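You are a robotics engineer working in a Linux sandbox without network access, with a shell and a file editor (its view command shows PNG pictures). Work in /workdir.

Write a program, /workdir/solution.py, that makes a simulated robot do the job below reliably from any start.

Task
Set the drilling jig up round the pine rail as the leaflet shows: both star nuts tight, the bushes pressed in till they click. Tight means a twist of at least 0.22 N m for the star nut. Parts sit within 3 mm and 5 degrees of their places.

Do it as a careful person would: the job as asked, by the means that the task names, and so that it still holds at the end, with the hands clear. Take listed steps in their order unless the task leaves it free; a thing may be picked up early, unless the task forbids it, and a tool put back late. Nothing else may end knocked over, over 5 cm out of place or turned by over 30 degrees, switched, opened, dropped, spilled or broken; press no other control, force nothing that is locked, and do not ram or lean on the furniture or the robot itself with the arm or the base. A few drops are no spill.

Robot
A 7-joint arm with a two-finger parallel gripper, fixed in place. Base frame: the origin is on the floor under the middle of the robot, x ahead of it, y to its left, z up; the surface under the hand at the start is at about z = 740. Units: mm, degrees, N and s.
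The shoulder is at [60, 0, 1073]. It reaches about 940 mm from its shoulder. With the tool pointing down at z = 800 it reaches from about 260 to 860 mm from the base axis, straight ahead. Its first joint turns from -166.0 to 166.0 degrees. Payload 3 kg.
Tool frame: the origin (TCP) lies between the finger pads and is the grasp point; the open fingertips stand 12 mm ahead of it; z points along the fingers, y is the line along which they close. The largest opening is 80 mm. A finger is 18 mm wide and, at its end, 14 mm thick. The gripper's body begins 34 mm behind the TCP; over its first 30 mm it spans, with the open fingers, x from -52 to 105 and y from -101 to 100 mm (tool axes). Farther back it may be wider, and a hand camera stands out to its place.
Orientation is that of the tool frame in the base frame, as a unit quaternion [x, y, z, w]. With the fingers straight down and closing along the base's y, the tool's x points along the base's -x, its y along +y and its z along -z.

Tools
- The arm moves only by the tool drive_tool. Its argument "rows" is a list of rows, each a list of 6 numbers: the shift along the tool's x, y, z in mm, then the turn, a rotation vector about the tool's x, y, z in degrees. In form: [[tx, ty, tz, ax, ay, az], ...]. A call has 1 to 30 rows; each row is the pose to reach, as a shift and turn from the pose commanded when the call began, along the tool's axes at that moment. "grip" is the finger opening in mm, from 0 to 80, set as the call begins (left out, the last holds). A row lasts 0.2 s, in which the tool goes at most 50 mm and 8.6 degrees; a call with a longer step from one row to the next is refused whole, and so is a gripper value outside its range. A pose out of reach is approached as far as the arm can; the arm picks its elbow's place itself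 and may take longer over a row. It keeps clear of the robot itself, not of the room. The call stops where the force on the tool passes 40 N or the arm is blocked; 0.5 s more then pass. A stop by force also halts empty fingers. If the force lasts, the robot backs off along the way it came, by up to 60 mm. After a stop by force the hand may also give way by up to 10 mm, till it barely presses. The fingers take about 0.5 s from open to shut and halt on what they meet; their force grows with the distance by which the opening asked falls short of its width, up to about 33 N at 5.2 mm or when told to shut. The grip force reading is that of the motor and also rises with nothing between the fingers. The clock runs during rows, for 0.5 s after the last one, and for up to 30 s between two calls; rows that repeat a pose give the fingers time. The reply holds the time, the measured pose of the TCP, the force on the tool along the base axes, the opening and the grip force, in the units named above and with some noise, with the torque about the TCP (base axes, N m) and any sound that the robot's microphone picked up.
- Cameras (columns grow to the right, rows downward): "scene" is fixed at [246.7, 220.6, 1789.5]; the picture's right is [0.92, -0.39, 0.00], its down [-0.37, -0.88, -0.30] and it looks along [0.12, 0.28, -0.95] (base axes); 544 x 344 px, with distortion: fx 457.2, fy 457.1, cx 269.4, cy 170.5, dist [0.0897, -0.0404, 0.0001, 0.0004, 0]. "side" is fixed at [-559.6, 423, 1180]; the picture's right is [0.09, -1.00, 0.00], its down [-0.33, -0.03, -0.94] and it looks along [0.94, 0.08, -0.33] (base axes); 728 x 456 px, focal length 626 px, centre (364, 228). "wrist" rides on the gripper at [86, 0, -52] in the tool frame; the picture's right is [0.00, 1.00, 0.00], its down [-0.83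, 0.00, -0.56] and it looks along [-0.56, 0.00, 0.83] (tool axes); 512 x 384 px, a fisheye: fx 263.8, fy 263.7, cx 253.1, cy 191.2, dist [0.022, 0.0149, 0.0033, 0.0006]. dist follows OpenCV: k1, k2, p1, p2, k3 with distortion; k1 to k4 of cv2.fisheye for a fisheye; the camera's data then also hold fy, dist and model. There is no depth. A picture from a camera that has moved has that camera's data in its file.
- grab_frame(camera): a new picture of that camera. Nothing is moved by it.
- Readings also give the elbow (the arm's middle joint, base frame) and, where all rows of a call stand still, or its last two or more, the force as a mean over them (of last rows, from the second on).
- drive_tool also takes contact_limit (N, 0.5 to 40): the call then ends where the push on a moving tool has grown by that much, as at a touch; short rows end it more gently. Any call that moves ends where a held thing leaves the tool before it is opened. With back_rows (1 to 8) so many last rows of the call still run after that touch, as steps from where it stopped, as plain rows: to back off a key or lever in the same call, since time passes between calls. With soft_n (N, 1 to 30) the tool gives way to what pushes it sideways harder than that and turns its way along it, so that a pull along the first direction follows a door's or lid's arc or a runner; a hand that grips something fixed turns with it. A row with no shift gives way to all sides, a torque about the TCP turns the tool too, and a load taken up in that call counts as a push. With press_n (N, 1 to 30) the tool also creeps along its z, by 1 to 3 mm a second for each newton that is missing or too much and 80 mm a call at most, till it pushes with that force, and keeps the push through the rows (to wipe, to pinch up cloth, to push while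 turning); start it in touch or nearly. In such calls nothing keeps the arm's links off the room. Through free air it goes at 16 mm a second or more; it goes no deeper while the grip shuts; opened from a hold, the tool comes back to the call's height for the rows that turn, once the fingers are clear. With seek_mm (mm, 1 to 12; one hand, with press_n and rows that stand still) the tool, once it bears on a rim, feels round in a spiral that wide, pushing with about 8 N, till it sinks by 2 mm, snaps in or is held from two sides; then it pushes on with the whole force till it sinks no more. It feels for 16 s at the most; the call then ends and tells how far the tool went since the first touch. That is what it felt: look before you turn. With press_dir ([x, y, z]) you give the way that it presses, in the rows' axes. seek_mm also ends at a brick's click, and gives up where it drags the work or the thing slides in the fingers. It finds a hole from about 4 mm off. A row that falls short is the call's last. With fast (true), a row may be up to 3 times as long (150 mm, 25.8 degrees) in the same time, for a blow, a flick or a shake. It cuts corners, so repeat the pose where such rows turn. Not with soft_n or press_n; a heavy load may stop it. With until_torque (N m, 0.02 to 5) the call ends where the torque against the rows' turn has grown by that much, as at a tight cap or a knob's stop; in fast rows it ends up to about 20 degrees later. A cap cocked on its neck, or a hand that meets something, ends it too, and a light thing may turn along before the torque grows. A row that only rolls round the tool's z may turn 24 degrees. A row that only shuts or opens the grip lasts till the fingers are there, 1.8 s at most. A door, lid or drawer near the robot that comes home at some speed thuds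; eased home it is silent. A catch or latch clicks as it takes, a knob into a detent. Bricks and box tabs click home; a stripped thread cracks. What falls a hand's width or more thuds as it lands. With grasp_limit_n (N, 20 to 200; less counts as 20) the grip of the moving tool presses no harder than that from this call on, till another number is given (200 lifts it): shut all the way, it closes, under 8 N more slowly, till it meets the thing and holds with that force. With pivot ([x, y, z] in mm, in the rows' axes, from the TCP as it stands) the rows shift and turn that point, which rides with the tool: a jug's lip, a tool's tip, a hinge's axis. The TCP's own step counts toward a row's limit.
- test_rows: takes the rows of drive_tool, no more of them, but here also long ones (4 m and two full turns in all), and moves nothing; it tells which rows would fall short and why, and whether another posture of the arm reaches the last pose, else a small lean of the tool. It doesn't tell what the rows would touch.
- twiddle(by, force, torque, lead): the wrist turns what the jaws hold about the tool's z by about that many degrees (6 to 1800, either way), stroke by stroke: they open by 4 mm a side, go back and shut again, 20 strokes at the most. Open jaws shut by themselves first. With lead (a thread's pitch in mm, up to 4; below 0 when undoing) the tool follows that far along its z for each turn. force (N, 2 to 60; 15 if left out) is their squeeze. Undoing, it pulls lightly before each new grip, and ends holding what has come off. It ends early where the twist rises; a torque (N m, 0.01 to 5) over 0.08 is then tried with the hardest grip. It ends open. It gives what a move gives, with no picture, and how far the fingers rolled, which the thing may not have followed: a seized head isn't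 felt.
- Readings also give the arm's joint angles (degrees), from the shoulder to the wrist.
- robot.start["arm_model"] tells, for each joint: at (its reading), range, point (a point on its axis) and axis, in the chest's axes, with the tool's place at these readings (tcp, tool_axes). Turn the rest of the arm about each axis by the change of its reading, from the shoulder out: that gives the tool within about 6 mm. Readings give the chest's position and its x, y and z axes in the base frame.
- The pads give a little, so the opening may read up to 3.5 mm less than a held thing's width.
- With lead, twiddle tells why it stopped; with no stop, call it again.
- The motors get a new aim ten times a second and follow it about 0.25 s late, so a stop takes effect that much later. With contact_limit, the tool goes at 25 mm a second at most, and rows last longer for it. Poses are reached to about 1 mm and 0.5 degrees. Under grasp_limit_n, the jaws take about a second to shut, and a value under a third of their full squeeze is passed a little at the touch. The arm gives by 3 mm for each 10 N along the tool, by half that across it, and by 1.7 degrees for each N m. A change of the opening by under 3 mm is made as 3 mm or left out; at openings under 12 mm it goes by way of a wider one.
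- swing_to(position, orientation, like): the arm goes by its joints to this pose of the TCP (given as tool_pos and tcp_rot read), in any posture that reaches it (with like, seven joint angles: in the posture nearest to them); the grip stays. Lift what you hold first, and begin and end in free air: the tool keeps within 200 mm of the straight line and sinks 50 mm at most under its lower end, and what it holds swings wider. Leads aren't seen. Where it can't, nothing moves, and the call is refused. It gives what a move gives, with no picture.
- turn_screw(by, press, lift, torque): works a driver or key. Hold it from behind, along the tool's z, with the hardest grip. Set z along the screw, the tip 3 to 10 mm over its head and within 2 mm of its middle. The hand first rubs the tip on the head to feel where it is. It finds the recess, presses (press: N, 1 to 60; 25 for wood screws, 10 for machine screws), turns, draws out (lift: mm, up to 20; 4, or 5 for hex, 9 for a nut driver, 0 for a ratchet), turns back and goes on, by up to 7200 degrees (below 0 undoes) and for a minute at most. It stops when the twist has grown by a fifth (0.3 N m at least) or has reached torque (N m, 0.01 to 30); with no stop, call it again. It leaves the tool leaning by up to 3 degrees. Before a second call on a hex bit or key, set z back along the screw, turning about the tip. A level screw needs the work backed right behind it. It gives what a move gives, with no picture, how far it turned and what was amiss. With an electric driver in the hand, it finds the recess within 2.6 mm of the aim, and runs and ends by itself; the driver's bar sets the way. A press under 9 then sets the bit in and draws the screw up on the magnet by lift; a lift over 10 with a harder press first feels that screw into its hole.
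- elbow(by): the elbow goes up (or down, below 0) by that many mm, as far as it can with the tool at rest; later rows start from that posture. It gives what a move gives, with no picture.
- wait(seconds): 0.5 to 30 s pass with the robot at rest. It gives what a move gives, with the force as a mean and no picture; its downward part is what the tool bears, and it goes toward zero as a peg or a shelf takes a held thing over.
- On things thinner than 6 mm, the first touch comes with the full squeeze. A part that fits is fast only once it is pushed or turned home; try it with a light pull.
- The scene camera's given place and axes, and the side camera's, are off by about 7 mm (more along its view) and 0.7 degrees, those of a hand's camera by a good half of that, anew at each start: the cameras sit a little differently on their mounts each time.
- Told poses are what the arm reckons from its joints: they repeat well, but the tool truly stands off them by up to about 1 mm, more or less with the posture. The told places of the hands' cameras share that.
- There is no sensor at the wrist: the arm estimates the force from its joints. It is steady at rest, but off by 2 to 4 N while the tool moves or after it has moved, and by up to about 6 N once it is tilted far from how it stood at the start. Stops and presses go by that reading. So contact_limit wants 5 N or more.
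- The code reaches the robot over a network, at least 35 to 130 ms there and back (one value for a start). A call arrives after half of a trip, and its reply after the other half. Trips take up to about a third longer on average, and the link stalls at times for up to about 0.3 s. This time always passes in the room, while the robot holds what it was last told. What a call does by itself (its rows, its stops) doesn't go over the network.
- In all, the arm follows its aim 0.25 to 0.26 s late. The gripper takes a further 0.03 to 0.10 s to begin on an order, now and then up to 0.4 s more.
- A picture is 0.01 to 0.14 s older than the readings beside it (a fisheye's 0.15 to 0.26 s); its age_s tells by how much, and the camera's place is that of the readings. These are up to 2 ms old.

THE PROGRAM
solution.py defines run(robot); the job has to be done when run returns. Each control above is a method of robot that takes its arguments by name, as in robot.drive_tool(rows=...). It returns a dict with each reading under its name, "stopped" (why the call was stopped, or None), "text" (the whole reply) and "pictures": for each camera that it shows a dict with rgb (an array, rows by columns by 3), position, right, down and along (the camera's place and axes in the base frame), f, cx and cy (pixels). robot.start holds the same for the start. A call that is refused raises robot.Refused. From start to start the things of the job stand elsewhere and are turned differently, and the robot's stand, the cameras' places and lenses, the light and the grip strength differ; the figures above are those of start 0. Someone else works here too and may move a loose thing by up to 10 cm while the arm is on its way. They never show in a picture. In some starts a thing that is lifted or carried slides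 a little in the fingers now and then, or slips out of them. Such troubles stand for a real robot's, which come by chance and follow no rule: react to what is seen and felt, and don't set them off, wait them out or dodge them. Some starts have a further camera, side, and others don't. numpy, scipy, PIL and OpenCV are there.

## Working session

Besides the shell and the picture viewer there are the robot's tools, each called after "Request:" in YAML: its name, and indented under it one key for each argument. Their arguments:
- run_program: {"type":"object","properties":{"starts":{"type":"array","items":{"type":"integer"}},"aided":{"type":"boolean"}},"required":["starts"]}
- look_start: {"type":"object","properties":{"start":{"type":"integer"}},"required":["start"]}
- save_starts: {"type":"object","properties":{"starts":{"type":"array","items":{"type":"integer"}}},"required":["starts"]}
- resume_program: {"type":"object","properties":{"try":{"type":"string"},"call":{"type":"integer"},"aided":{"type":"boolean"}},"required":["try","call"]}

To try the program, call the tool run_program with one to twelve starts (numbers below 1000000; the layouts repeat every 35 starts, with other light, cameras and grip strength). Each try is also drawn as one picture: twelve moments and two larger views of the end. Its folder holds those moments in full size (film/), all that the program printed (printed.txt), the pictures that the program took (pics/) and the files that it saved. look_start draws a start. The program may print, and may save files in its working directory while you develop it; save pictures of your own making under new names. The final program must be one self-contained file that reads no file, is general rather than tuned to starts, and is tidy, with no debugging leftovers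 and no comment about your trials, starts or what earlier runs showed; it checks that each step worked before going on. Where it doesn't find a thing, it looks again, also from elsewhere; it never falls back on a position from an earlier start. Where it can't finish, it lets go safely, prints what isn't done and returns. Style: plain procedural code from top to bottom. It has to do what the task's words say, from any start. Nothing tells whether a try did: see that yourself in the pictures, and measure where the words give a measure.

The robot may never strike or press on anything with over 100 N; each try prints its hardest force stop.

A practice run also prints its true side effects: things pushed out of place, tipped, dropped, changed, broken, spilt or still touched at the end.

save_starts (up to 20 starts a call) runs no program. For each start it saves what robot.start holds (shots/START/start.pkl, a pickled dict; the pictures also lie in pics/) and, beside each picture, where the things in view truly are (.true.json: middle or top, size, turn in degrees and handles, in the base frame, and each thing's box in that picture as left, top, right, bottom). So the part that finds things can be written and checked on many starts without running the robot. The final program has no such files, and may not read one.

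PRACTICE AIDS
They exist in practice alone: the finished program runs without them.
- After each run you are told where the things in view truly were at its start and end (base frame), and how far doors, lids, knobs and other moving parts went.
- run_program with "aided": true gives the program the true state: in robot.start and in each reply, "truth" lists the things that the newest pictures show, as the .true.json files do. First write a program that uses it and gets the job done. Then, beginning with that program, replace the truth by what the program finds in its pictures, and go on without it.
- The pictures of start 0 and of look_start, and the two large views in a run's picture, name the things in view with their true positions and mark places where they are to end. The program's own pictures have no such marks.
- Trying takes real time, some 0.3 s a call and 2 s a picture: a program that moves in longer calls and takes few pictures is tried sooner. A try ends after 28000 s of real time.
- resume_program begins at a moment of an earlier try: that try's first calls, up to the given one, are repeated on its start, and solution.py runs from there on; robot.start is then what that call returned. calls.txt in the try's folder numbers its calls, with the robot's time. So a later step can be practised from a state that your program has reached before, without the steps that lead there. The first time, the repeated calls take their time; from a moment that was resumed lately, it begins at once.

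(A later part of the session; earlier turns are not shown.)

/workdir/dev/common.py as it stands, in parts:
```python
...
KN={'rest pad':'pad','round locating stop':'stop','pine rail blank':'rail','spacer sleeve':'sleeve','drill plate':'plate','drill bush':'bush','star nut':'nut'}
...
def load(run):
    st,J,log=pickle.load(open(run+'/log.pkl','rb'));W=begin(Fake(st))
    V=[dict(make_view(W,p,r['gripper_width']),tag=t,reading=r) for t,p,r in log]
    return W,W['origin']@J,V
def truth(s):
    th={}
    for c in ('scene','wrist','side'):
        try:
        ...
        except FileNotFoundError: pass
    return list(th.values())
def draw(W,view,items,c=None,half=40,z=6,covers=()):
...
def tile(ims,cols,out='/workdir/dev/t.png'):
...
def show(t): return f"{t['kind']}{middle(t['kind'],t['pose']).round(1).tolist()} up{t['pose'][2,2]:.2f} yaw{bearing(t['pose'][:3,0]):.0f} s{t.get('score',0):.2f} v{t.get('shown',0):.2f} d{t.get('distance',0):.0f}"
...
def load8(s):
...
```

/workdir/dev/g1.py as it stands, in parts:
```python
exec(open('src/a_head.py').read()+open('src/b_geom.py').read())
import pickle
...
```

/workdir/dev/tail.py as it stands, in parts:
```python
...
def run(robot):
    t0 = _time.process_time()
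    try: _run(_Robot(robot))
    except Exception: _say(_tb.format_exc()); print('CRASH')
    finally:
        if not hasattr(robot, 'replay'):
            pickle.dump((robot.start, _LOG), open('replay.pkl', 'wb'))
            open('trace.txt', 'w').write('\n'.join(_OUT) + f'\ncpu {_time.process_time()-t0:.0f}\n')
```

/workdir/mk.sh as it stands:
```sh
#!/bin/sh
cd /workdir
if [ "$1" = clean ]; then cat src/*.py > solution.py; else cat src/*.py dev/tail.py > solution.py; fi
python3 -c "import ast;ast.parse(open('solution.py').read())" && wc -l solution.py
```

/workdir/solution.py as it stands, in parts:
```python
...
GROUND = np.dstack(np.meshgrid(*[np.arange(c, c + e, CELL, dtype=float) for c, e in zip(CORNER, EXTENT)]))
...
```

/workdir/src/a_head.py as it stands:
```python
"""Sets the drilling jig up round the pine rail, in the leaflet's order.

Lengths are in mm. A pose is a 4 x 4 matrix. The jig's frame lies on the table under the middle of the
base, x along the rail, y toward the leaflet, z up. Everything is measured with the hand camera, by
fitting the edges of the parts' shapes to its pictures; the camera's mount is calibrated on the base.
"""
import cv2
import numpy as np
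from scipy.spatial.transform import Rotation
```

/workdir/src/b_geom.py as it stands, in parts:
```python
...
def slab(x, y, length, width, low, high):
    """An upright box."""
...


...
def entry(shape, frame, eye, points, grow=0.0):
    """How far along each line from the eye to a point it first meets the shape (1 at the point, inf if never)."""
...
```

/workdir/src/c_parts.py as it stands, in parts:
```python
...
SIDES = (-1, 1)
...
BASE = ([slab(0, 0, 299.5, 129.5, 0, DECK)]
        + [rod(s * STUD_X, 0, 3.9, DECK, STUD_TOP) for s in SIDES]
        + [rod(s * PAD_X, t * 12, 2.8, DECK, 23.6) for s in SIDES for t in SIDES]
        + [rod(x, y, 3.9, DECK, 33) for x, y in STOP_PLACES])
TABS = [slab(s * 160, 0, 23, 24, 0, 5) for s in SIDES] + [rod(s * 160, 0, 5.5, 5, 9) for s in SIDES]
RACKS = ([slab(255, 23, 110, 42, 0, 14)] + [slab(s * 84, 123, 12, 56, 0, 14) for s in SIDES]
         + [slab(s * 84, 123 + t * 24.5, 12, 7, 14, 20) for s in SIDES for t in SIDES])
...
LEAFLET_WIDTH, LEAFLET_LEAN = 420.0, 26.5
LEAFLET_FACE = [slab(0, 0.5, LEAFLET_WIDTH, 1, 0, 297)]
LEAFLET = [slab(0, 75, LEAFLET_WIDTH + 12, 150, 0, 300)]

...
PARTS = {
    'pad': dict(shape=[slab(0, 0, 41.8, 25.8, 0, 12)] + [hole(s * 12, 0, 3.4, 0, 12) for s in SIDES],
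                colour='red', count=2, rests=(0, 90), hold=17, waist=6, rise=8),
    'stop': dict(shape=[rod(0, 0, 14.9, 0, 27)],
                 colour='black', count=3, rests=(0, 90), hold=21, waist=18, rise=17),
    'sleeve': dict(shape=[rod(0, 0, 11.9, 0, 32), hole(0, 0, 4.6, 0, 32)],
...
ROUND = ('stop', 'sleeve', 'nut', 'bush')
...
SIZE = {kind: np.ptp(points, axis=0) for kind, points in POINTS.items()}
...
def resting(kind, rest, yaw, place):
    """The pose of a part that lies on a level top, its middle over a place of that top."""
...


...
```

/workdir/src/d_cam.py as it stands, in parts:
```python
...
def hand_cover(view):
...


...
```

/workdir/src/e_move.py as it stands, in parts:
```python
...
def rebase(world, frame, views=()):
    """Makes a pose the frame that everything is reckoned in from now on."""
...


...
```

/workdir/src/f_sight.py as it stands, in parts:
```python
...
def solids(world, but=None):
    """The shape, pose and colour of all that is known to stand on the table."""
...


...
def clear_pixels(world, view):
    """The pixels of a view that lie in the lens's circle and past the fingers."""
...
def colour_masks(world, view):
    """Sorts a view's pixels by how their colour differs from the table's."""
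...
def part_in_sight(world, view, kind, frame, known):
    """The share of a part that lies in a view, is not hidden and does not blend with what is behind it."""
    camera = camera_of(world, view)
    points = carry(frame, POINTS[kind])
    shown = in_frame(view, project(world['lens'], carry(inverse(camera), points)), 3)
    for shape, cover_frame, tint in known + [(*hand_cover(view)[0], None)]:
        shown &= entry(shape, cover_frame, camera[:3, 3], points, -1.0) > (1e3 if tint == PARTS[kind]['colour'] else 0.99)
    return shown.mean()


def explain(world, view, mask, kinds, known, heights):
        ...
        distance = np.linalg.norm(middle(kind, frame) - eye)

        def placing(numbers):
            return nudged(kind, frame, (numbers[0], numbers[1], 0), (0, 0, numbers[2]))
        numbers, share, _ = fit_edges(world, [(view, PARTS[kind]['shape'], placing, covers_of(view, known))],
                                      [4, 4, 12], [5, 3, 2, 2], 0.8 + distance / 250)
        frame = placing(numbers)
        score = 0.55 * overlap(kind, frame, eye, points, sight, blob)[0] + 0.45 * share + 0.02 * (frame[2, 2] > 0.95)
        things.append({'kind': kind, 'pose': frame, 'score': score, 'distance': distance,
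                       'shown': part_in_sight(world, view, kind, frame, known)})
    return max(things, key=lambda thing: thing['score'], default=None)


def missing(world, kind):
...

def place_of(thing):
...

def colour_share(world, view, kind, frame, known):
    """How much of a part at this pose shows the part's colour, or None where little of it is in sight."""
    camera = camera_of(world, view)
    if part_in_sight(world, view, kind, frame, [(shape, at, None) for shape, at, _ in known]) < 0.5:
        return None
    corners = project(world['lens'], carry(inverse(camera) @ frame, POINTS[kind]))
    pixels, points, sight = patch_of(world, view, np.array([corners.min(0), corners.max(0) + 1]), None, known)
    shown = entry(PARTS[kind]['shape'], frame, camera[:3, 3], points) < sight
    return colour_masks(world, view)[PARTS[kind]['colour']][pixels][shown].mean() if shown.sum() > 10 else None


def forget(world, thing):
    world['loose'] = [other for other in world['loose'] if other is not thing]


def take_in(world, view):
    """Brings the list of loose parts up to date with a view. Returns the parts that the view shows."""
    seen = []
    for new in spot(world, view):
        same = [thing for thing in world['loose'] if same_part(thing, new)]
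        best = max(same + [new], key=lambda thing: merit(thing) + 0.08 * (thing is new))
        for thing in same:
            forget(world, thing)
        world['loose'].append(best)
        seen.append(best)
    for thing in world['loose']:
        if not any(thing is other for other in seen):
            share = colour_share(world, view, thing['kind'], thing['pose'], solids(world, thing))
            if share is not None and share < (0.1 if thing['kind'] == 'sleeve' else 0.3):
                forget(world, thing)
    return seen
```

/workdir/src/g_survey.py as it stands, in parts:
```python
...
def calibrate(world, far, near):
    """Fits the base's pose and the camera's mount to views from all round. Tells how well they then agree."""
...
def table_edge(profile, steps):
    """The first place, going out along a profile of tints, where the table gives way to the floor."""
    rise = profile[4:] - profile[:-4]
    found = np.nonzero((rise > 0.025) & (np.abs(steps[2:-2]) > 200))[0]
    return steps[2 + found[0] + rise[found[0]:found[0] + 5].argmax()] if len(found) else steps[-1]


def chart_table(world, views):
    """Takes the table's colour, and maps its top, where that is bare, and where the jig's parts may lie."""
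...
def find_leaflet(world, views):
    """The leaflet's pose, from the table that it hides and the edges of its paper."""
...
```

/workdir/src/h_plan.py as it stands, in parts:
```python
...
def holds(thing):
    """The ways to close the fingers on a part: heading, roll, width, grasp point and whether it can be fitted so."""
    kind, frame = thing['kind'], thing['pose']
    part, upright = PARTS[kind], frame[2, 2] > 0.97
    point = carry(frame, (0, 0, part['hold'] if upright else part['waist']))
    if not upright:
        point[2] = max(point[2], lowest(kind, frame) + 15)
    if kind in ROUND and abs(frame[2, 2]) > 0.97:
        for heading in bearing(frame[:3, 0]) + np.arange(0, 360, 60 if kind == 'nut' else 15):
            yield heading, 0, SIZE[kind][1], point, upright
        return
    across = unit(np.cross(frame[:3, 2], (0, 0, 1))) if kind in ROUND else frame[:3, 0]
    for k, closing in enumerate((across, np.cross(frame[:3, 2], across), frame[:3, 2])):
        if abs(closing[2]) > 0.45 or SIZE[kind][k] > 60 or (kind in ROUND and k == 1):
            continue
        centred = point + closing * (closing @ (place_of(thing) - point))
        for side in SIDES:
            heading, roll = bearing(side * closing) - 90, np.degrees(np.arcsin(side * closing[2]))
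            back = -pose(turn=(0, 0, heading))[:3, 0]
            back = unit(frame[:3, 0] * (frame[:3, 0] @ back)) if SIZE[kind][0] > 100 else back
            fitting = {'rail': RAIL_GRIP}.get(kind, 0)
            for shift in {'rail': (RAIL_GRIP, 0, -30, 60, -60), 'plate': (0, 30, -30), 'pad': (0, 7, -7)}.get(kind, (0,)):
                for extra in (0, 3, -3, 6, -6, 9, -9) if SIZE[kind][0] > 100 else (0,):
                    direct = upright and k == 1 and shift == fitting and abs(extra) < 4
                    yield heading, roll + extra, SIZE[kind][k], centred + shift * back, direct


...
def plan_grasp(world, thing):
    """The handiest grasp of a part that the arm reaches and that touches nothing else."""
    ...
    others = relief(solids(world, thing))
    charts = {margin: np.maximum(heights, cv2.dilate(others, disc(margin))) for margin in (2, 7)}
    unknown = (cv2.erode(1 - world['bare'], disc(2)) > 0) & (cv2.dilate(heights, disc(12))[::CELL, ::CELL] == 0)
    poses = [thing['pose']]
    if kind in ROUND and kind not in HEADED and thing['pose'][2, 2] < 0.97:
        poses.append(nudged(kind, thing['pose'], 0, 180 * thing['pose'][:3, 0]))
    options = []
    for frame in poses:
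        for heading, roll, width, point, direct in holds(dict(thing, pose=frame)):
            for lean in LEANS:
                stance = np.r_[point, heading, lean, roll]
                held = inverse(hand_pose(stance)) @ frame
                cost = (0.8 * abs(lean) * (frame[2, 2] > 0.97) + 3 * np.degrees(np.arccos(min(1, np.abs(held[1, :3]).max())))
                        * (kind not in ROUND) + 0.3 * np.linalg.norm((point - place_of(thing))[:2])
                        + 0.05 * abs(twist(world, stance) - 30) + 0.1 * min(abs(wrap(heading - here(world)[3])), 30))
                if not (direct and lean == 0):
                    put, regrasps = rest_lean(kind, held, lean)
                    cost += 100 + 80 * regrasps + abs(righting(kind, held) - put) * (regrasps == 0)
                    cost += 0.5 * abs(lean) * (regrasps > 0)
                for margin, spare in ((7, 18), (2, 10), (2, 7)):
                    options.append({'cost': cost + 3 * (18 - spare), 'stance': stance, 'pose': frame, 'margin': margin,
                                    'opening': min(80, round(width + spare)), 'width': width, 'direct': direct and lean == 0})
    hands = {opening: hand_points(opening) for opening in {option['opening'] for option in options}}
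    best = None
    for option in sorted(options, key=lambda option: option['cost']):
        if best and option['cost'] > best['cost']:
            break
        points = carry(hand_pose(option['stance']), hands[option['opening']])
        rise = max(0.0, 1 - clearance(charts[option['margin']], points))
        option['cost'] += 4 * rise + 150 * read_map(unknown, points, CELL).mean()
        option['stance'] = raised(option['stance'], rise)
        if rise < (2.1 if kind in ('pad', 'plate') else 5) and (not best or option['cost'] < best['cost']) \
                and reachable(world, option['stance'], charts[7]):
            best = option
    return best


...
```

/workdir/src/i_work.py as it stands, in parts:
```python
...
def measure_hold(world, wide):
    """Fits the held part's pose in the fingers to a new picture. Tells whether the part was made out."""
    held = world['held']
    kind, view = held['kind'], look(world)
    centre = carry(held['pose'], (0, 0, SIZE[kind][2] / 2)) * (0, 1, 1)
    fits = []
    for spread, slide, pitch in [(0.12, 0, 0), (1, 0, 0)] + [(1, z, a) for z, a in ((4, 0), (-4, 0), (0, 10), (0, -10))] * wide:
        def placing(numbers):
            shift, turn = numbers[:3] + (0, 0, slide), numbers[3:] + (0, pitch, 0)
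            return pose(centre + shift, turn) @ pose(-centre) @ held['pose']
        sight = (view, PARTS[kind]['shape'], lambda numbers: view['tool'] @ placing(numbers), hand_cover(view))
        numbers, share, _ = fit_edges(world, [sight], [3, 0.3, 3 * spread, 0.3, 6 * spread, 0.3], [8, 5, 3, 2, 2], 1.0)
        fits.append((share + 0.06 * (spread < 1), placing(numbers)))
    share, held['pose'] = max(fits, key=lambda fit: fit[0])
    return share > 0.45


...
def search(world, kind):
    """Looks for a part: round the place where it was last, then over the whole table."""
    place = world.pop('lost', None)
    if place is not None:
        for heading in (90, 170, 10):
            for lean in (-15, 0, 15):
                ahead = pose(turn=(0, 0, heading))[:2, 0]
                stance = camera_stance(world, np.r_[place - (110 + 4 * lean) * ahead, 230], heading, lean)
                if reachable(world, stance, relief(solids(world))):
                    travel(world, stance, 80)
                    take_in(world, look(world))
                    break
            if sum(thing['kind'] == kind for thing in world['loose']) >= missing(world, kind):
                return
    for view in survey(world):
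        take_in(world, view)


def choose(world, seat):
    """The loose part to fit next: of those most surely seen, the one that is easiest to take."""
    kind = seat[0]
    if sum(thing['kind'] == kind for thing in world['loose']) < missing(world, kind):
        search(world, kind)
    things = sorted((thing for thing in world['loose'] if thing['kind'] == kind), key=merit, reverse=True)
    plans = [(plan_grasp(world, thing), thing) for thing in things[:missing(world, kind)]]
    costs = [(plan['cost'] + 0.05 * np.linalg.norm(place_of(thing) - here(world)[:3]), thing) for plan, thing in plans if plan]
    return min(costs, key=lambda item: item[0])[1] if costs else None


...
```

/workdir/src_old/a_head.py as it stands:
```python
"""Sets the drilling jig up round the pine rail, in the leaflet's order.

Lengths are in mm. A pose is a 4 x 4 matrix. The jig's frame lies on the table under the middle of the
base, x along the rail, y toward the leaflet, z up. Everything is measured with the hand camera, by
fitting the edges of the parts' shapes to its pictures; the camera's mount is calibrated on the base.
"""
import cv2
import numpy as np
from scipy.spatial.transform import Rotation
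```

```bash
cd /workdir && python3 - <<'E'
p='src/g_survey.py';s=open(p).read()
s=s.replace("""    rise = profile[4:] - profile[:-4]
""","""    profile = median_filter(profile, 41, mode='nearest')
    rise = profile[4:] - profile[:-4]
""")
open(p,'w').write(s)
p='src/a_head.py';s=open(p).read()
s=s.replace("from scipy.spatial","from scipy.ndimage import median_filter\nfrom scipy.spatial")
open(p,'w').write(s)
E
cat > dev/p7.py <<'E'
exec(open('dev/common.py').read())
for s,kind,c in ((4,'stop',(-360,74,13)),(24,'sleeve',(-242,-75,16))):
    W,J,V=load(f'runs/008_start{s}')
    rebase(W,J,V);calibrate(W,V[1:7],V[7:])
    chart_table(W,V[1:7]);F=find_leaflet(W,V[1:7])
    print(GROUND[W['top']>0].min(0),GROUND[W['top']>0].max(0))
    W['fixed'] = [(BASE + TABS, np.eye(4), 'grey'), (RACKS, np.eye(4), 'table'),(LEAFLET, F, 'print')]
    for i,v in enumerate(V[1:]):
        seen=take_in(W,v)
        near=lambda L:[show(t) for t in L if np.linalg.norm(place_of(t)-c)<40]
        fr=resting(kind,0,0,(c[0],c[1],0))
        print(s,i,near(seen),near(W['loose']),colour_share(W,v,kind,fr,solids(dict(W,loose=[]))))
print([t for t in truth(0) if t['name'] not in KN][:3])
print([t for t in truth(0) if t['name']=='drill plate'])
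E
python3 dev/p7.py
```

```text
[-688. -312.] [428. 516.]
4 0 ['stop[-359.2, 72.4, 13.5] up1.00 yaw0 s0.93 v1.00 d400'] ['stop[-359.2, 72.4, 13.5] up1.00 yaw0 s0.93 v1.00 d400'] 0.9028925619834711
4 1 ['stop[-359.6, 73.8, 13.5] up1.00 yaw0 s0.96 v1.00 d360'] ['stop[-359.6, 73.8, 13.5] up1.00 yaw0 s0.96 v1.00 d360'] 0.8788990825688073
4 2 ['stop[-359.8, 72.7, 13.5] up1.00 yaw0 s0.95 v1.00 d430'] ['stop[-359.8, 72.7, 13.5] up1.00 yaw0 s0.95 v1.00 d430'] 0.8715203426124197
4 3 [] ['stop[-359.8, 72.7, 13.5] up1.00 yaw0 s0.95 v1.00 d430'] None
4 4 [] ['stop[-359.8, 72.7, 13.5] up1.00 yaw0 s0.95 v1.00 d430'] None
4 5 ['stop[-359.3, 74.2, 13.5] up1.00 yaw0 s0.93 v1.00 d530'] ['stop[-359.3, 74.2, 13.5] up1.00 yaw0 s0.93 v1.00 d530'] 0.8322147651006712
4 6 [] ['stop[-359.3, 74.2, 13.5] up1.00 yaw0 s0.93 v1.00 d530'] None
4 7 [] ['stop[-359.3, 74.2, 13.5] up1.00 yaw0 s0.93 v1.00 d530'] None
4 8 [] ['stop[-359.3, 74.2, 13.5] up1.00 yaw0 s0.93 v1.00 d530'] None
4 9 [] [] 0.0
4 10 [] [] None
[-688. -312.] [428. 516.]
24 0 ['sleeve[-242.7, -75.2, 16.0] up1.00 yaw0 s0.86 v1.00 d328'] ['sleeve[-242.7, -75.2, 16.0] up1.00 yaw0 s0.86 v1.00 d328'] 0.8689320388349514
24 1 ['sleeve[-241.9, -75.8, 16.0] up1.00 yaw0 s0.81 v1.00 d348'] ['sleeve[-241.9, -75.8, 16.0] up1.00 yaw0 s0.81 v1.00 d348'] 0.6403508771929824
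24 2 ['sleeve[-243.1, -76.3, 16.0] up1.00 yaw0 s0.85 v1.00 d426'] ['sleeve[-243.1, -76.3, 16.0] up1.00 yaw0 s0.85 v1.00 d426'] 0.655940594059406
24 3 [] ['sleeve[-243.1, -76.3, 16.0] up1.00 yaw0 s0.85 v1.00 d426'] None
24 4 [] ['sleeve[-243.1, -76.3, 16.0] up1.00 yaw0 s0.85 v1.00 d426'] None
24 5 ['sleeve[-243.4, -74.8, 16.0] up1.00 yaw0 s0.92 v1.00 d409'] ['sleeve[-243.4, -74.8, 16.0] up1.00 yaw0 s0.92 v1.00 d409'] 0.8350253807106599
24 6 [] ['sleeve[-243.4, -74.8, 16.0] up1.00 yaw0 s0.92 v1.00 d409'] None
24 7 [] ['sleeve[-243.4, -74.8, 16.0] up1.00 yaw0 s0.92 v1.00 d409'] None
24 8 ['sleeve[-243.8, -75.2, 16.0] up1.00 yaw0 s0.94 v0.78 d321'] ['sleeve[-243.8, -75.2, 16.0] up1.00 yaw0 s0.94 v0.78 d321'] 0.7761006289308177
24 9 [] [] 0.0
24 10 [] [] 0.3076923076923077
[]
[{'name': 'drill plate', 'centre': [460.0, 608.0, 759.0], 'size': [260.0, 40.0, 10.0], 'yaw': -45.0, 'tilt': 0, 'foot_top_z': [754.0, 764.0], 'box': [237, 232, 371, 279]}]
```

```bash
cd /workdir && cat > dev/p8.py <<'E'
exec(open('dev/common.py').read())
ims=[]
for s,kind,c in ((4,'stop',(-360,74,13)),(24,'sleeve',(-242,-75,16))):
    W,J0,V=load8(s);v=V[10]
    im=draw(W,v,[(PARTS[kind]['shape'],resting(kind,0,0,(c[0],c[1],0)))],z=1)
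    cl=clear_pixels(W,v);im2=im.copy();im2[:384,:512][~cl]//=2
    ims+=[im,im2]
tile(ims,2)
E
python3 dev/p8.py
```

```text
(no output)
```

View /workdir/dev/t.png

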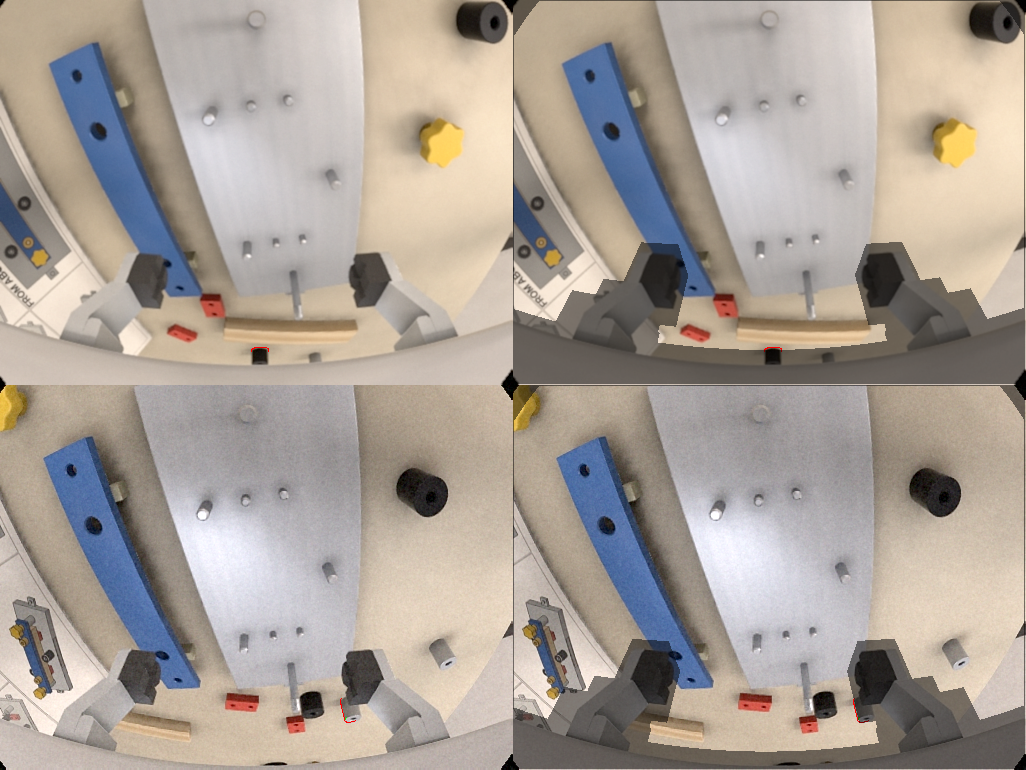

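```bash
cd /workdir && python3 - <<'E'
p='src/f_sight.py';s=open(p).read()
s=s.replace("""    for shape, cover_frame, tint in known + [(*hand_cover(view)[0], None)]:
        shown &= entry(shape, cover_frame, camera[:3, 3], points, -1.0) > (1e3 if tint == PARTS[kind]['colour'] else 0.99)
    return shown.mean()
""","""    shown &= entry(*hand_cover(view)[0], camera[:3, 3], points, 1.5) > 1
    for shape, cover_frame, tint in known:
        depth = entry(shape, cover_frame, camera[:3, 3], points, -1.0)
        shown &= depth > (1e3 if tint == PARTS[kind]['colour'] else 0.99)
    return shown.mean()
""")
s=s.replace("""def colour_share(world, view, kind, frame, known):
    \"\"\"How much of a part at this pose shows the part's colour, or None where little of it is in sight.\"\"\"
""","""def colour_share(world, view, kind, frame, known, colour=None):
    \"\"\"How much of a part at this pose shows the part's colour, or None where little of it is in sight.\"\"\"
""")
s=s.replace("""    shown = entry(PARTS[kind]['shape'], frame, camera[:3, 3], points) < sight
    return colour_masks(world, view)[PARTS[kind]['colour']][pixels][shown].mean() if shown.sum() > 10 else None
""","""    depth = entry(PARTS[kind]['shape'], frame, camera[:3, 3], points)
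    if np.sum(depth < sight) < max(20, 0.5 * np.sum(depth < np.inf)):
        return None
    return colour_masks(world, view)[colour or PARTS[kind]['colour']][pixels][depth < sight].mean()
""")
s=s.replace("""        things.append({'kind': kind""","""        if kind == 'sleeve' and frame[2, 2] < 0.95:
            score -= max(0, 0.4 - (colour_share(world, view, kind, frame, known, 'steel') or 0))
        things.append({'kind': kind""")
s=s.replace("""                forget(world, thing)
    return seen
""","""                forget(world, thing)
    for kind in PARTS:
        for thing in candidates(world, kind)[missing(world, kind):]:
            if thing['score'] < 0.85 or not missing(world, kind):
                forget(world, thing)
    return seen
""")
s=s.replace("""def take_in(""","""def candidates(world, kind):
    return sorted((thing for thing in world['loose'] if thing['kind'] == kind), key=merit, reverse=True)


def take_in(""")
open(p,'w').write(s)

p='src/i_work.py';s=open(p).read()
s=s.replace("""            if sum(thing['kind'] == kind for thing in world['loose']) >= missing(world, kind):""","""            if len(candidates(world, kind)) >= missing(world, kind):""")
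s=s.replace("""    if sum(thing['kind'] == kind for thing in world['loose']) < missing(world, kind):
        search(world, kind)
    things = sorted((thing for thing in world['loose'] if thing['kind'] == kind), key=merit, reverse=True)
    plans = [(plan_grasp(world, thing), thing) for thing in things[:missing(world, kind)]]
""","""    if len(candidates(world, kind)) < missing(world, kind):
        search(world, kind)
    plans = [(plan_grasp(world, thing), thing) for thing in candidates(world, kind)[:missing(world, kind)]]
""")
s=s.replace("""[3, 0.3, 3 * spread, 0.3, 6 * spread, 0.3], [8, 5, 3, 2, 2], 1.0)""","""[3, 0.3, 3 * spread, 0.3 + askew, 6 * spread, 0.3],
                                      [8, 5, 3, 2, 2], 1.0)""")
s=s.replace("""    fits = []
    for spread, slide, pitch in""","""    askew = abs(held['roll']) * (kind not in ROUND)
    fits = []
    for spread, slide, pitch in""")
open(p,'w').write(s)

p='src/c_parts.py';s=open(p).read()
s=s.replace("LEAFLET = [slab(0, 75, LEAFLET_WIDTH + 12, 150, 0, 300)]","LEAFLET = [slab(0, 77, LEAFLET_WIDTH + 12, 150, 0, 300)]")
open(p,'w').write(s)

p='src/h_plan.py';s=open(p).read()
s=s.replace("""grasp point and whether it can be fitted so.\"\"\"""","""grasp point, its slack, and if it fits so.\"\"\"""")
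s=s.replace("yield heading, 0, SIZE[kind][1], point, upright","yield heading, 0, SIZE[kind][1], point, 5, upright")
s=s.replace("""                for extra in (0, 3, -3, 6, -6, 9, -9) if SIZE[kind][0] > 100 else (0,):
                    direct = upright and k == 1 and shift == fitting and abs(extra) < 4
                    yield heading, roll + extra, SIZE[kind][k], centred + shift * back, direct
""","""                for extra in (0, 2, -2, 4, -4, 7, -7) if SIZE[kind][0] > 100 else (0,):
                    direct = upright and k == 1 and shift == fitting
                    yield heading, roll + extra, SIZE[kind][k], centred + shift * back, slack, direct
""")
s=s.replace("""        for side in SIDES:
            heading, roll =""","""        slack = 2.1 if kind in ('pad', 'plate') else 8 if kind in ROUND and k == 2 else 4.5
        for side in SIDES:
            heading, roll =""")
s=s.replace("for heading, roll, width, point, direct in holds","for heading, roll, width, point, slack, direct in holds")
s=s.replace("+ 3 * np.degrees(np.arccos(min(1","+ 9 * np.degrees(np.arccos(min(1")
s=s.replace("'width': width, 'direct'","'width': width, 'slack': slack, 'direct'")
s=s.replace("if rise < (2.1 if kind in ('pad', 'plate') else 5) and","if rise < option['slack'] and")
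open(p,'w').write(s)
E
python3 dev/p5.py | grep -v ':[0-9].[0-9]/'; ./mk.sh
```

```text
0 0.95 [-0.   0.   0.1] [0.   0.   0.27] [ 0.7 -0.2  0.1] [-0.03 -0.19  0.21]
   [ 97. 191.] 2 top [-688. -312.] [432. 516.] 0.8
   plan stop[-254.3, 139.9, 13.5] up1.00 yaw0 s0.93 v1.00 d422 832 ([-254.0, 140.0, 21.0, 150.0, 20.0, 0.0], False, 7, 119) 0.3
   plan plate[-1.1, 123.0, 19.0] up1.00 yaw180 s1.01 v0.68 d166 727 ([-1.0, 123.0, 28.0, -180.0, 0.0, -4.0], True, 2, 65) 0.1
4 0.93 [-0.  -0.  -0.2] [0.   0.   0.11] [ 0.2  0.5 -0.2] [ 0.13 -0.05  0.09]
   [-74. 241.] -3 top [-688. -312.] [428. 516.] 0.8
   plan stop[180.2, 249.8, 13.5] up1.00 yaw0 s0.97 v1.00 d376 838 ([180.0, 250.0, 24.0, 135.0, 30.0, 0.0], False, 7, 138) 0.2
   plan stop[-359.8, 72.7, 13.5] up1.00 yaw0 s0.95 v1.00 d430 833 ([-360.0, 73.0, 21.0, 165.0, 20.0, 0.0], False, 7, 119) 0.3
   plan pad[-262.4, 183.9, 6.0] up1.00 yaw-140 s0.91 v1.00 d451 874 ([-258.0, 179.0, 17.0, -50.0, -30.0, 0.0], False, 7, 137) 0.2
   plan bush[168.7, -31.4, 11.8] up0.00 yaw-7 s0.89 v1.00 d265 557 ([169.0, -31.0, 22.0, -187.0, 0.0, 0.0], np.False_, 2, 239) 0.1
16 0.95 [ 0.  -0.  -0.5] [0.   0.   0.03] [ 0.4  0.3 -0.5] [ 0.03 -0.1   0.01]
   [ 44. 261.] 1 top [-688. -312.] [428. 516.] 0.8
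   plan nut[308.1, 141.3, 14.0] up1.00 yaw55 s0.93 v1.00 d473 822 ([308.0, 141.0, 26.0, 55.0, 10.0, 0.0], False, 7, 111) 0.1
   plan stop[54.4, 191.3, 13.5] up1.00 yaw0 s0.99 v1.00 d260 830 ([54.0, 191.0, 21.0, 90.0, 10.0, 0.0], False, 7, 112) 0.2
   plan stop[-132.7, 181.4, 13.5] up1.00 yaw0 s1.00 v0.72 d242 839 ([-133.0, 181.0, 21.0, 135.0, 20.0, 0.0], False, 7, 119) 0.3
24 0.95 [-0.  -0.  -0.2] [ 0.    0.   -0.09] [-0.5  0.4 -0.2] [ 0.1   0.11 -0.06]
   [ 66. 233.] -1 top [-688. -312.] [428. 516.] 0.8
26 0.92 [ 0.  -0.1 -0.3] [ 0.    0.   -0.23] [ 0.1  0.5 -0.2] [ 0.11 -0.01 -0.24]
   [148. 226.] 11 top [-688. -312.] [428. 516.] 0.8
32 0.96 [ 0.  -0.   0.1] [0.   0.   0.11] [0.1 0.5 0.1] [ 0.15 -0.04  0.1 ]
   [143. 232.] 6 top [-688. -316.] [432. 516.] 0.7
1478 solution.py
```

Request:
run_program:
  starts: [26]

```text
start 26: the program ran to its end; ended at 854 s after 370 calls; force stops 0; side effects: none; picture: runs/018_start26/film.png
truly, at the start (base frame, mm): rest pad middle [633.0, -449.0, 746.0], turned 36.0 degrees; rest pad middle [563.0, -376.0, 746.0], turned 57.0 degrees; round locating stop middle [71.0, -530.0, 753.0], turned -145.0 degrees; round locating stop middle [95.0, -712.0, 753.0], turned 74.0 degrees; round locating stop middle [444.0, -236.0, 753.0], turned 14.0 degrees; pine rail blank middle [648.0, -249.0, 750.0], turned -163.0 degrees; spacer sleeve middle [389.0, -114.0, 756.0], turned -179.0 degrees; spacer sleeve middle [282.0, -381.0, 756.0], turned 11.0 degrees; drill plate middle [467.0, -530.0, 759.0], turned -135.0 degrees; drill bush middle [264.0, -716.0, 751.0], turned -3.0 degrees; drill bush middle [114.0, -602.0, 751.0], turned 68.0 degrees; star nut middle [127.0, -490.0, 754.0], turned -162.0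 degrees; star nut middle [205.0, -755.0, 754.0], turned -127.0 degrees
truly, at the end (base frame, mm): rest pad middle [336.0, -487.0, 762.0], turned 45.0 degrees; rest pad middle [424.0, -399.0, 762.0], turned 45.0 degrees; round locating stop middle [451.0, -427.0, 769.0], turned -145.0 degrees; round locating stop middle [353.0, -416.0, 769.0], turned 74.0 degrees; round locating stop middle [363.0, -514.0, 769.0], turned 13.0 degrees; pine rail blank middle [379.0, -444.0, 778.0], turned -135.0 degrees; spacer sleeve middle [300.0, -524.0, 772.0], turned -179.0 degrees; spacer sleeve middle [460.0, -363.0, 772.0], turned 10.0 degrees; drill plate middle [380.0, -443.0, 793.0], turned -135.0 degrees; drill bush middle [330.0, -493.0, 801.0], turned -123.0 degrees; drill bush middle [429.0, -394.0, 801.0], turned 158.0 degrees; star nut middle [460.0, -363.0, 812.0], turned 157.0 degrees; star nut middle [300.0, -523.0, 812.0], turned -149.0 degrees; jig leaflet middle [514.0, -760.0, 873.0], turned -124.0 degrees
The jig is set up.
```

```bash
cd /workdir && cat runs/018_start26/trace.txt; ls runs/018_start26; du -sh runs/018_start26
```

```text
calls.txt
film
film.png
pics
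printed.txt
solution.py
18M	runs/018_start26cat: runs/018_start26/trace.txt: No such file or directory
```

View /workdir/runs/018_start26/film.png

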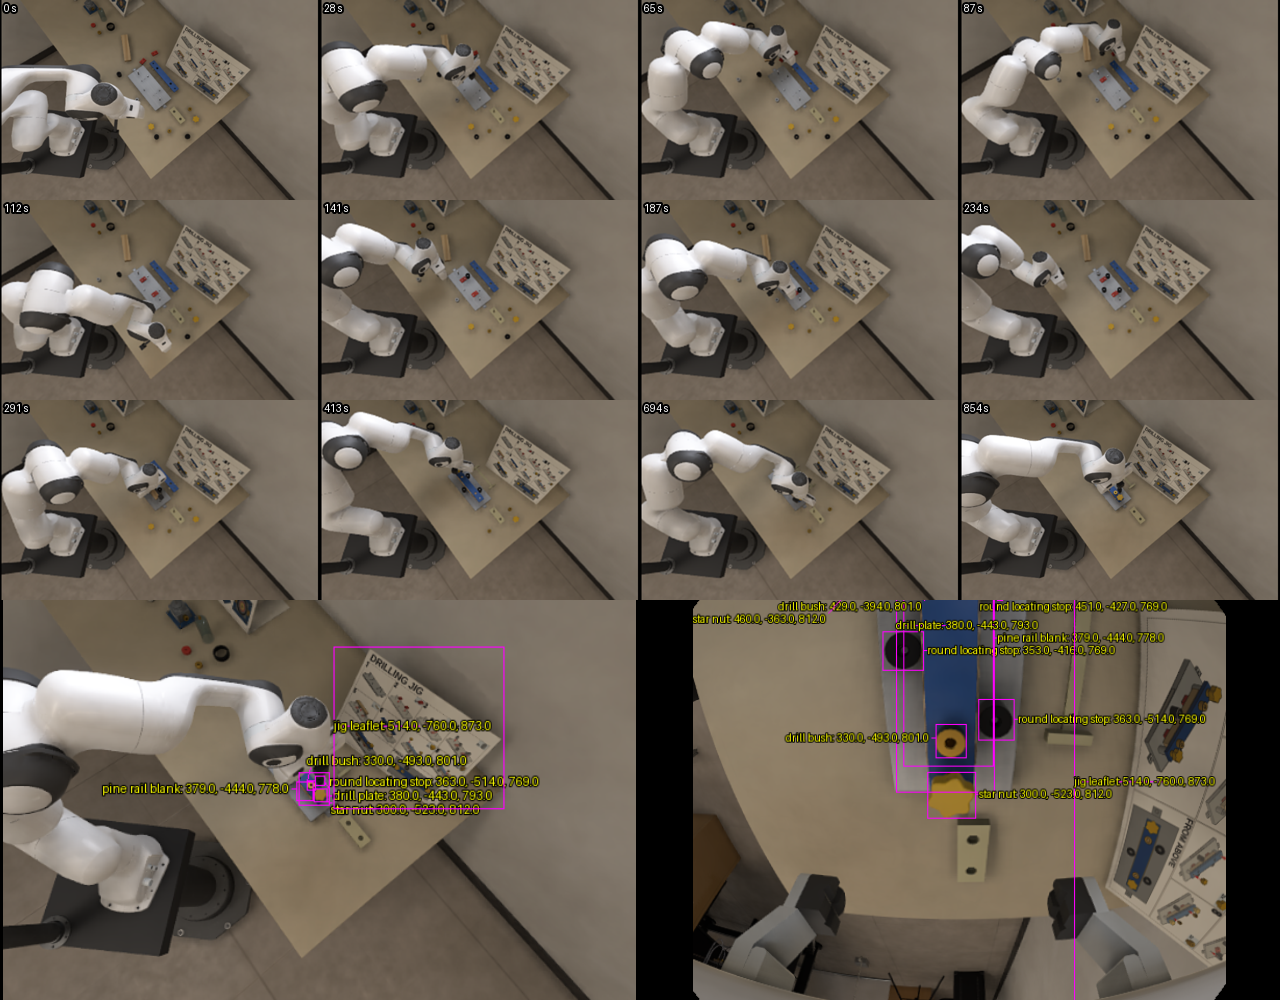

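```bash
cd /workdir && sed -i "s/if not hasattr(robot, 'replay'):/if type(robot).__name__ != 'Replay':/" dev/tail.py && ./mk.sh && tail -5 runs/018_start26/calls.txt | cut -c1-200
```

```text
1478 solution.py
366 849.6 s drive_tool
367 851.4 s drive_tool
368 852.7 s drive_tool
369 852.8 s grab_frame
370 854.4 s drive_tool
```

Request:
run_program:
  starts: [0,4,2,24]

```text
start 0: the program ran to its end; ended at 931 s after 412 calls; force stops 0; side effects: none; picture: runs/019_start0/film.png
truly, at the start (base frame, mm): rest pad middle [172.0, 558.0, 746.0], turned 138.0 degrees; rest pad middle [136.0, 705.0, 746.0], turned 49.0 degrees; round locating stop middle [606.0, 226.0, 753.0], turned -100.0 degrees; round locating stop middle [597.0, 438.0, 753.0], turned 110.0 degrees; round locating stop middle [292.0, 797.0, 753.0], turned 25.0 degrees; pine rail blank middle [53.0, 672.0, 750.0], turned 140.0 degrees; spacer sleeve middle [276.0, 700.0, 756.0], turned -157.0 degrees; spacer sleeve middle [277.0, 415.0, 756.0], turned 74.0 degrees; drill plate middle [460.0, 608.0, 759.0], turned -45.0 degrees; drill bush middle [676.0, 417.0, 751.0], turned -89.0 degrees; drill bush middle [537.0, 197.0, 751.0], turned 174.0 degrees; star nut middle [256.0, 328.0, 754.0], turned 178.0 degrees; star nut middle [421.0, 293.0, 754.0], turned 24.0 degrees
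truly, at the end (base frame, mm): rest pad middle [329.0, 565.0, 762.0], turned 135.0 degrees; rest pad middle [417.0, 478.0, 762.0], turned -44.0 degrees; round locating stop middle [444.0, 505.0, 769.0], turned -38.0 degrees; round locating stop middle [356.0, 592.0, 769.0], turned 110.0 degrees; round locating stop middle [345.0, 494.0, 769.0], turned 29.0 degrees; pine rail blank middle [372.0, 521.0, 778.0], turned 135.0 degrees; spacer sleeve middle [453.0, 441.0, 772.0], turned -154.0 degrees; spacer sleeve middle [293.0, 601.0, 772.0], turned 74.0 degrees; drill plate middle [373.0, 521.0, 793.0], turned -45.0 degrees; drill bush middle [323.0, 571.0, 801.0], turned 2.0 degrees; drill bush middle [422.0, 472.0, 801.0], turned 55.0 degrees; star nut middle [293.0, 601.0, 812.0], turned 67.0 degrees; star nut middle [452.0, 441.0, 812.0], turned -52.0 degrees; jig leaflet middle [641.0, 658.0, 873.0], turned -43.0 degrees
The jig is set up.

start 4: the program ran to its end; ended at 1103 s after 506 calls; force stops 0; side effects: none; picture: runs/019_start4/film.png
truly, at the start (base frame, mm): rest pad middle [320.0, 724.0, 746.0], turned -142.0 degrees; rest pad middle [316.0, 837.0, 746.0], turned -97.0 degrees; round locating stop middle [333.0, 326.0, 753.0], turned 116.0 degrees; round locating stop middle [677.0, 569.0, 753.0], turned -28.0 degrees; round locating stop middle [171.0, 828.0, 753.0], turned -25.0 degrees; pine rail blank middle [189.0, 722.0, 750.0], turned 28.0 degrees; spacer sleeve middle [64.0, 794.0, 756.0], turned 150.0 degrees; spacer sleeve middle [80.0, 589.0, 756.0], turned 129.0 degrees; drill plate middle [460.0, 608.0, 759.0], turned -45.0 degrees; drill bush middle [470.0, 380.0, 752.0], turned 134.0 degrees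; drill bush middle [719.0, 322.0, 751.0], turned 115.0 degrees; star nut middle [291.0, 416.0, 754.0], turned -158.0 degrees; star nut middle [650.0, 399.0, 754.0], turned 32.0 degrees
truly, at the end (base frame, mm): rest pad middle [328.0, 565.0, 762.0], turned 135.0 degrees; rest pad middle [416.0, 477.0, 762.0], turned 135.0 degrees; round locating stop middle [356.0, 592.0, 769.0], turned 122.0 degrees; round locating stop middle [345.0, 494.0, 769.0], turned -124.0 degrees; round locating stop middle [444.0, 505.0, 769.0], turned -78.0 degrees; pine rail blank middle [373.0, 520.0, 778.0], turned 136.0 degrees; spacer sleeve middle [453.0, 441.0, 772.0], turned 79.0 degrees; spacer sleeve middle [292.0, 601.0, 772.0], turned 66.0 degrees; drill plate middle [372.0, 522.0, 793.0], turned -45.0 degrees; drill bush middle [422.0, 472.0, 801.0], turned -144.0 degrees; drill bush middle [323.0, 571.0, 801.0], turned -154.0 degrees; star nut middle [293.0, 601.0, 812.0], turned 60.0 degrees; star nut middle [452.0, 441.0, 812.0], turned 0.0 degrees; jig leaflet middle [561.0, 808.0, 873.0], turned -48.0 degrees
The pad has slipped out of the fingers.
The bush has slipped out of the fingers.
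The jig is set up.

start 2: the program ran to its end; ended at 178 s after 112 calls; force stops 0; side effects: none; picture: runs/019_start2/film.png
truly, at the start (base frame, mm): rest pad middle [742.0, -29.0, 746.0], turned -178.0 degrees; rest pad middle [363.0, 198.0, 746.0], turned 33.0 degrees; round locating stop middle [756.0, -366.0, 753.0], turned 15.0 degrees; round locating stop middle [359.0, -278.0, 753.0], turned 62.0 degrees; round locating stop middle [676.0, 181.0, 753.0], turned 17.0 degrees; pine rail blank middle [432.0, 338.0, 750.0], turned -169.0 degrees; spacer sleeve middle [756.0, 31.0, 756.0], turned 91.0 degrees; spacer sleeve middle [581.0, 414.0, 756.0], turned -87.0 degrees; drill plate middle [705.0, 5.0, 759.0], turned -90.0 degrees; drill bush middle [675.0, -186.0, 751.0], turned 126.0 degrees; drill bush middle [812.0, -98.0, 751.0], turned -19.0 degrees; star nut middle [683.0, -281.0, 754.0], turned -86.0 degrees; star nut middle [392.0, -48.0, 754.0], turned 133.0 degrees
truly, at the end (base frame, mm): rest pad middle [742.0, -29.0, 746.0], turned -178.0 degrees; rest pad middle [582.0, 67.0, 762.0], turned -90.0 degrees; round locating stop middle [756.0, -366.0, 753.0], turned 15.0 degrees; round locating stop middle [359.0, -278.0, 753.0], turned 62.0 degrees; round locating stop middle [676.0, 181.0, 753.0], turned 17.0 degrees; pine rail blank middle [432.0, 338.0, 750.0], turned -169.0 degrees; spacer sleeve middle [756.0, 31.0, 756.0], turned 91.0 degrees; spacer sleeve middle [581.0, 414.0, 756.0], turned -87.0 degrees; drill plate middle [705.0, 5.0, 759.0], turned -90.0 degrees; drill bush middle [675.0, -186.0, 751.0], turned 126.0 degrees; drill bush middle [812.0, -98.0, 751.0], turned -19.0 degrees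; star nut middle [683.0, -281.0, 754.0], turned -86.0 degrees; star nut middle [392.0, -48.0, 754.0], turned 133.0 degrees; jig leaflet middle [943.0, 12.0, 873.0], turned -90.0 degrees
Not done: pad, stop, stop, stop, sleeve, sleeve, rail, plate, nut, nut, bush, bush.

start 24: the program ran to its end; ended at 838 s after 349 calls; force stops 0; side effects: none; picture: runs/019_start24/film.png
truly, at the start (base frame, mm): rest pad middle [587.0, 294.0, 746.0], turned -179.0 degrees; rest pad middle [653.0, 205.0, 746.0], turned 71.0 degrees; round locating stop middle [660.0, -309.0, 753.0], turned 177.0 degrees; round locating stop middle [467.0, -46.0, 753.0], turned -150.0 degrees; round locating stop middle [562.0, 219.0, 753.0], turned -170.0 degrees; pine rail blank middle [854.0, 263.0, 750.0], turned 162.0 degrees; spacer sleeve middle [394.0, 157.0, 756.0], turned -164.0 degrees; spacer sleeve middle [507.0, 247.0, 756.0], turned -148.0 degrees; drill plate middle [705.0, 5.0, 759.0], turned -90.0 degrees; drill bush middle [496.0, -365.0, 751.0], turned 8.0 degrees; drill bush middle [688.0, -186.0, 751.0], turned -64.0 degrees; star nut middle [356.0, -241.0, 754.0], turned 80.0 degrees; star nut middle [753.0, -178.0, 754.0], turned -146.0 degrees
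truly, at the end (base frame, mm): rest pad middle [582.0, -57.0, 762.0], turned 90.0 degrees; rest pad middle [582.0, 67.0, 762.0], turned -90.0 degrees; round locating stop middle [544.0, 5.0, 769.0], turned 177.0 degrees; round locating stop middle [620.0, 67.0, 769.0], turned -150.0 degrees; round locating stop middle [620.0, -57.0, 769.0], turned 71.0 degrees; pine rail blank middle [582.0, 6.0, 778.0], turned -90.0 degrees; spacer sleeve middle [582.0, 118.0, 772.0], turned -168.0 degrees; spacer sleeve middle [582.0, -108.0, 772.0], turned -148.0 degrees; drill plate middle [582.0, 5.0, 793.0], turned -90.0 degrees; drill bush middle [582.0, -65.0, 801.0], turned -81.0 degrees; drill bush middle [582.0, 75.0, 801.0], turned 11.0 degrees; star nut middle [582.0, -108.0, 812.0], turned 22.0 degrees; star nut middle [582.0, 118.0, 812.0], turned -159.0 degrees; jig leaflet middle [910.0, -62.0, 873.0], turned -91.0 degrees
The jig is set up.
```

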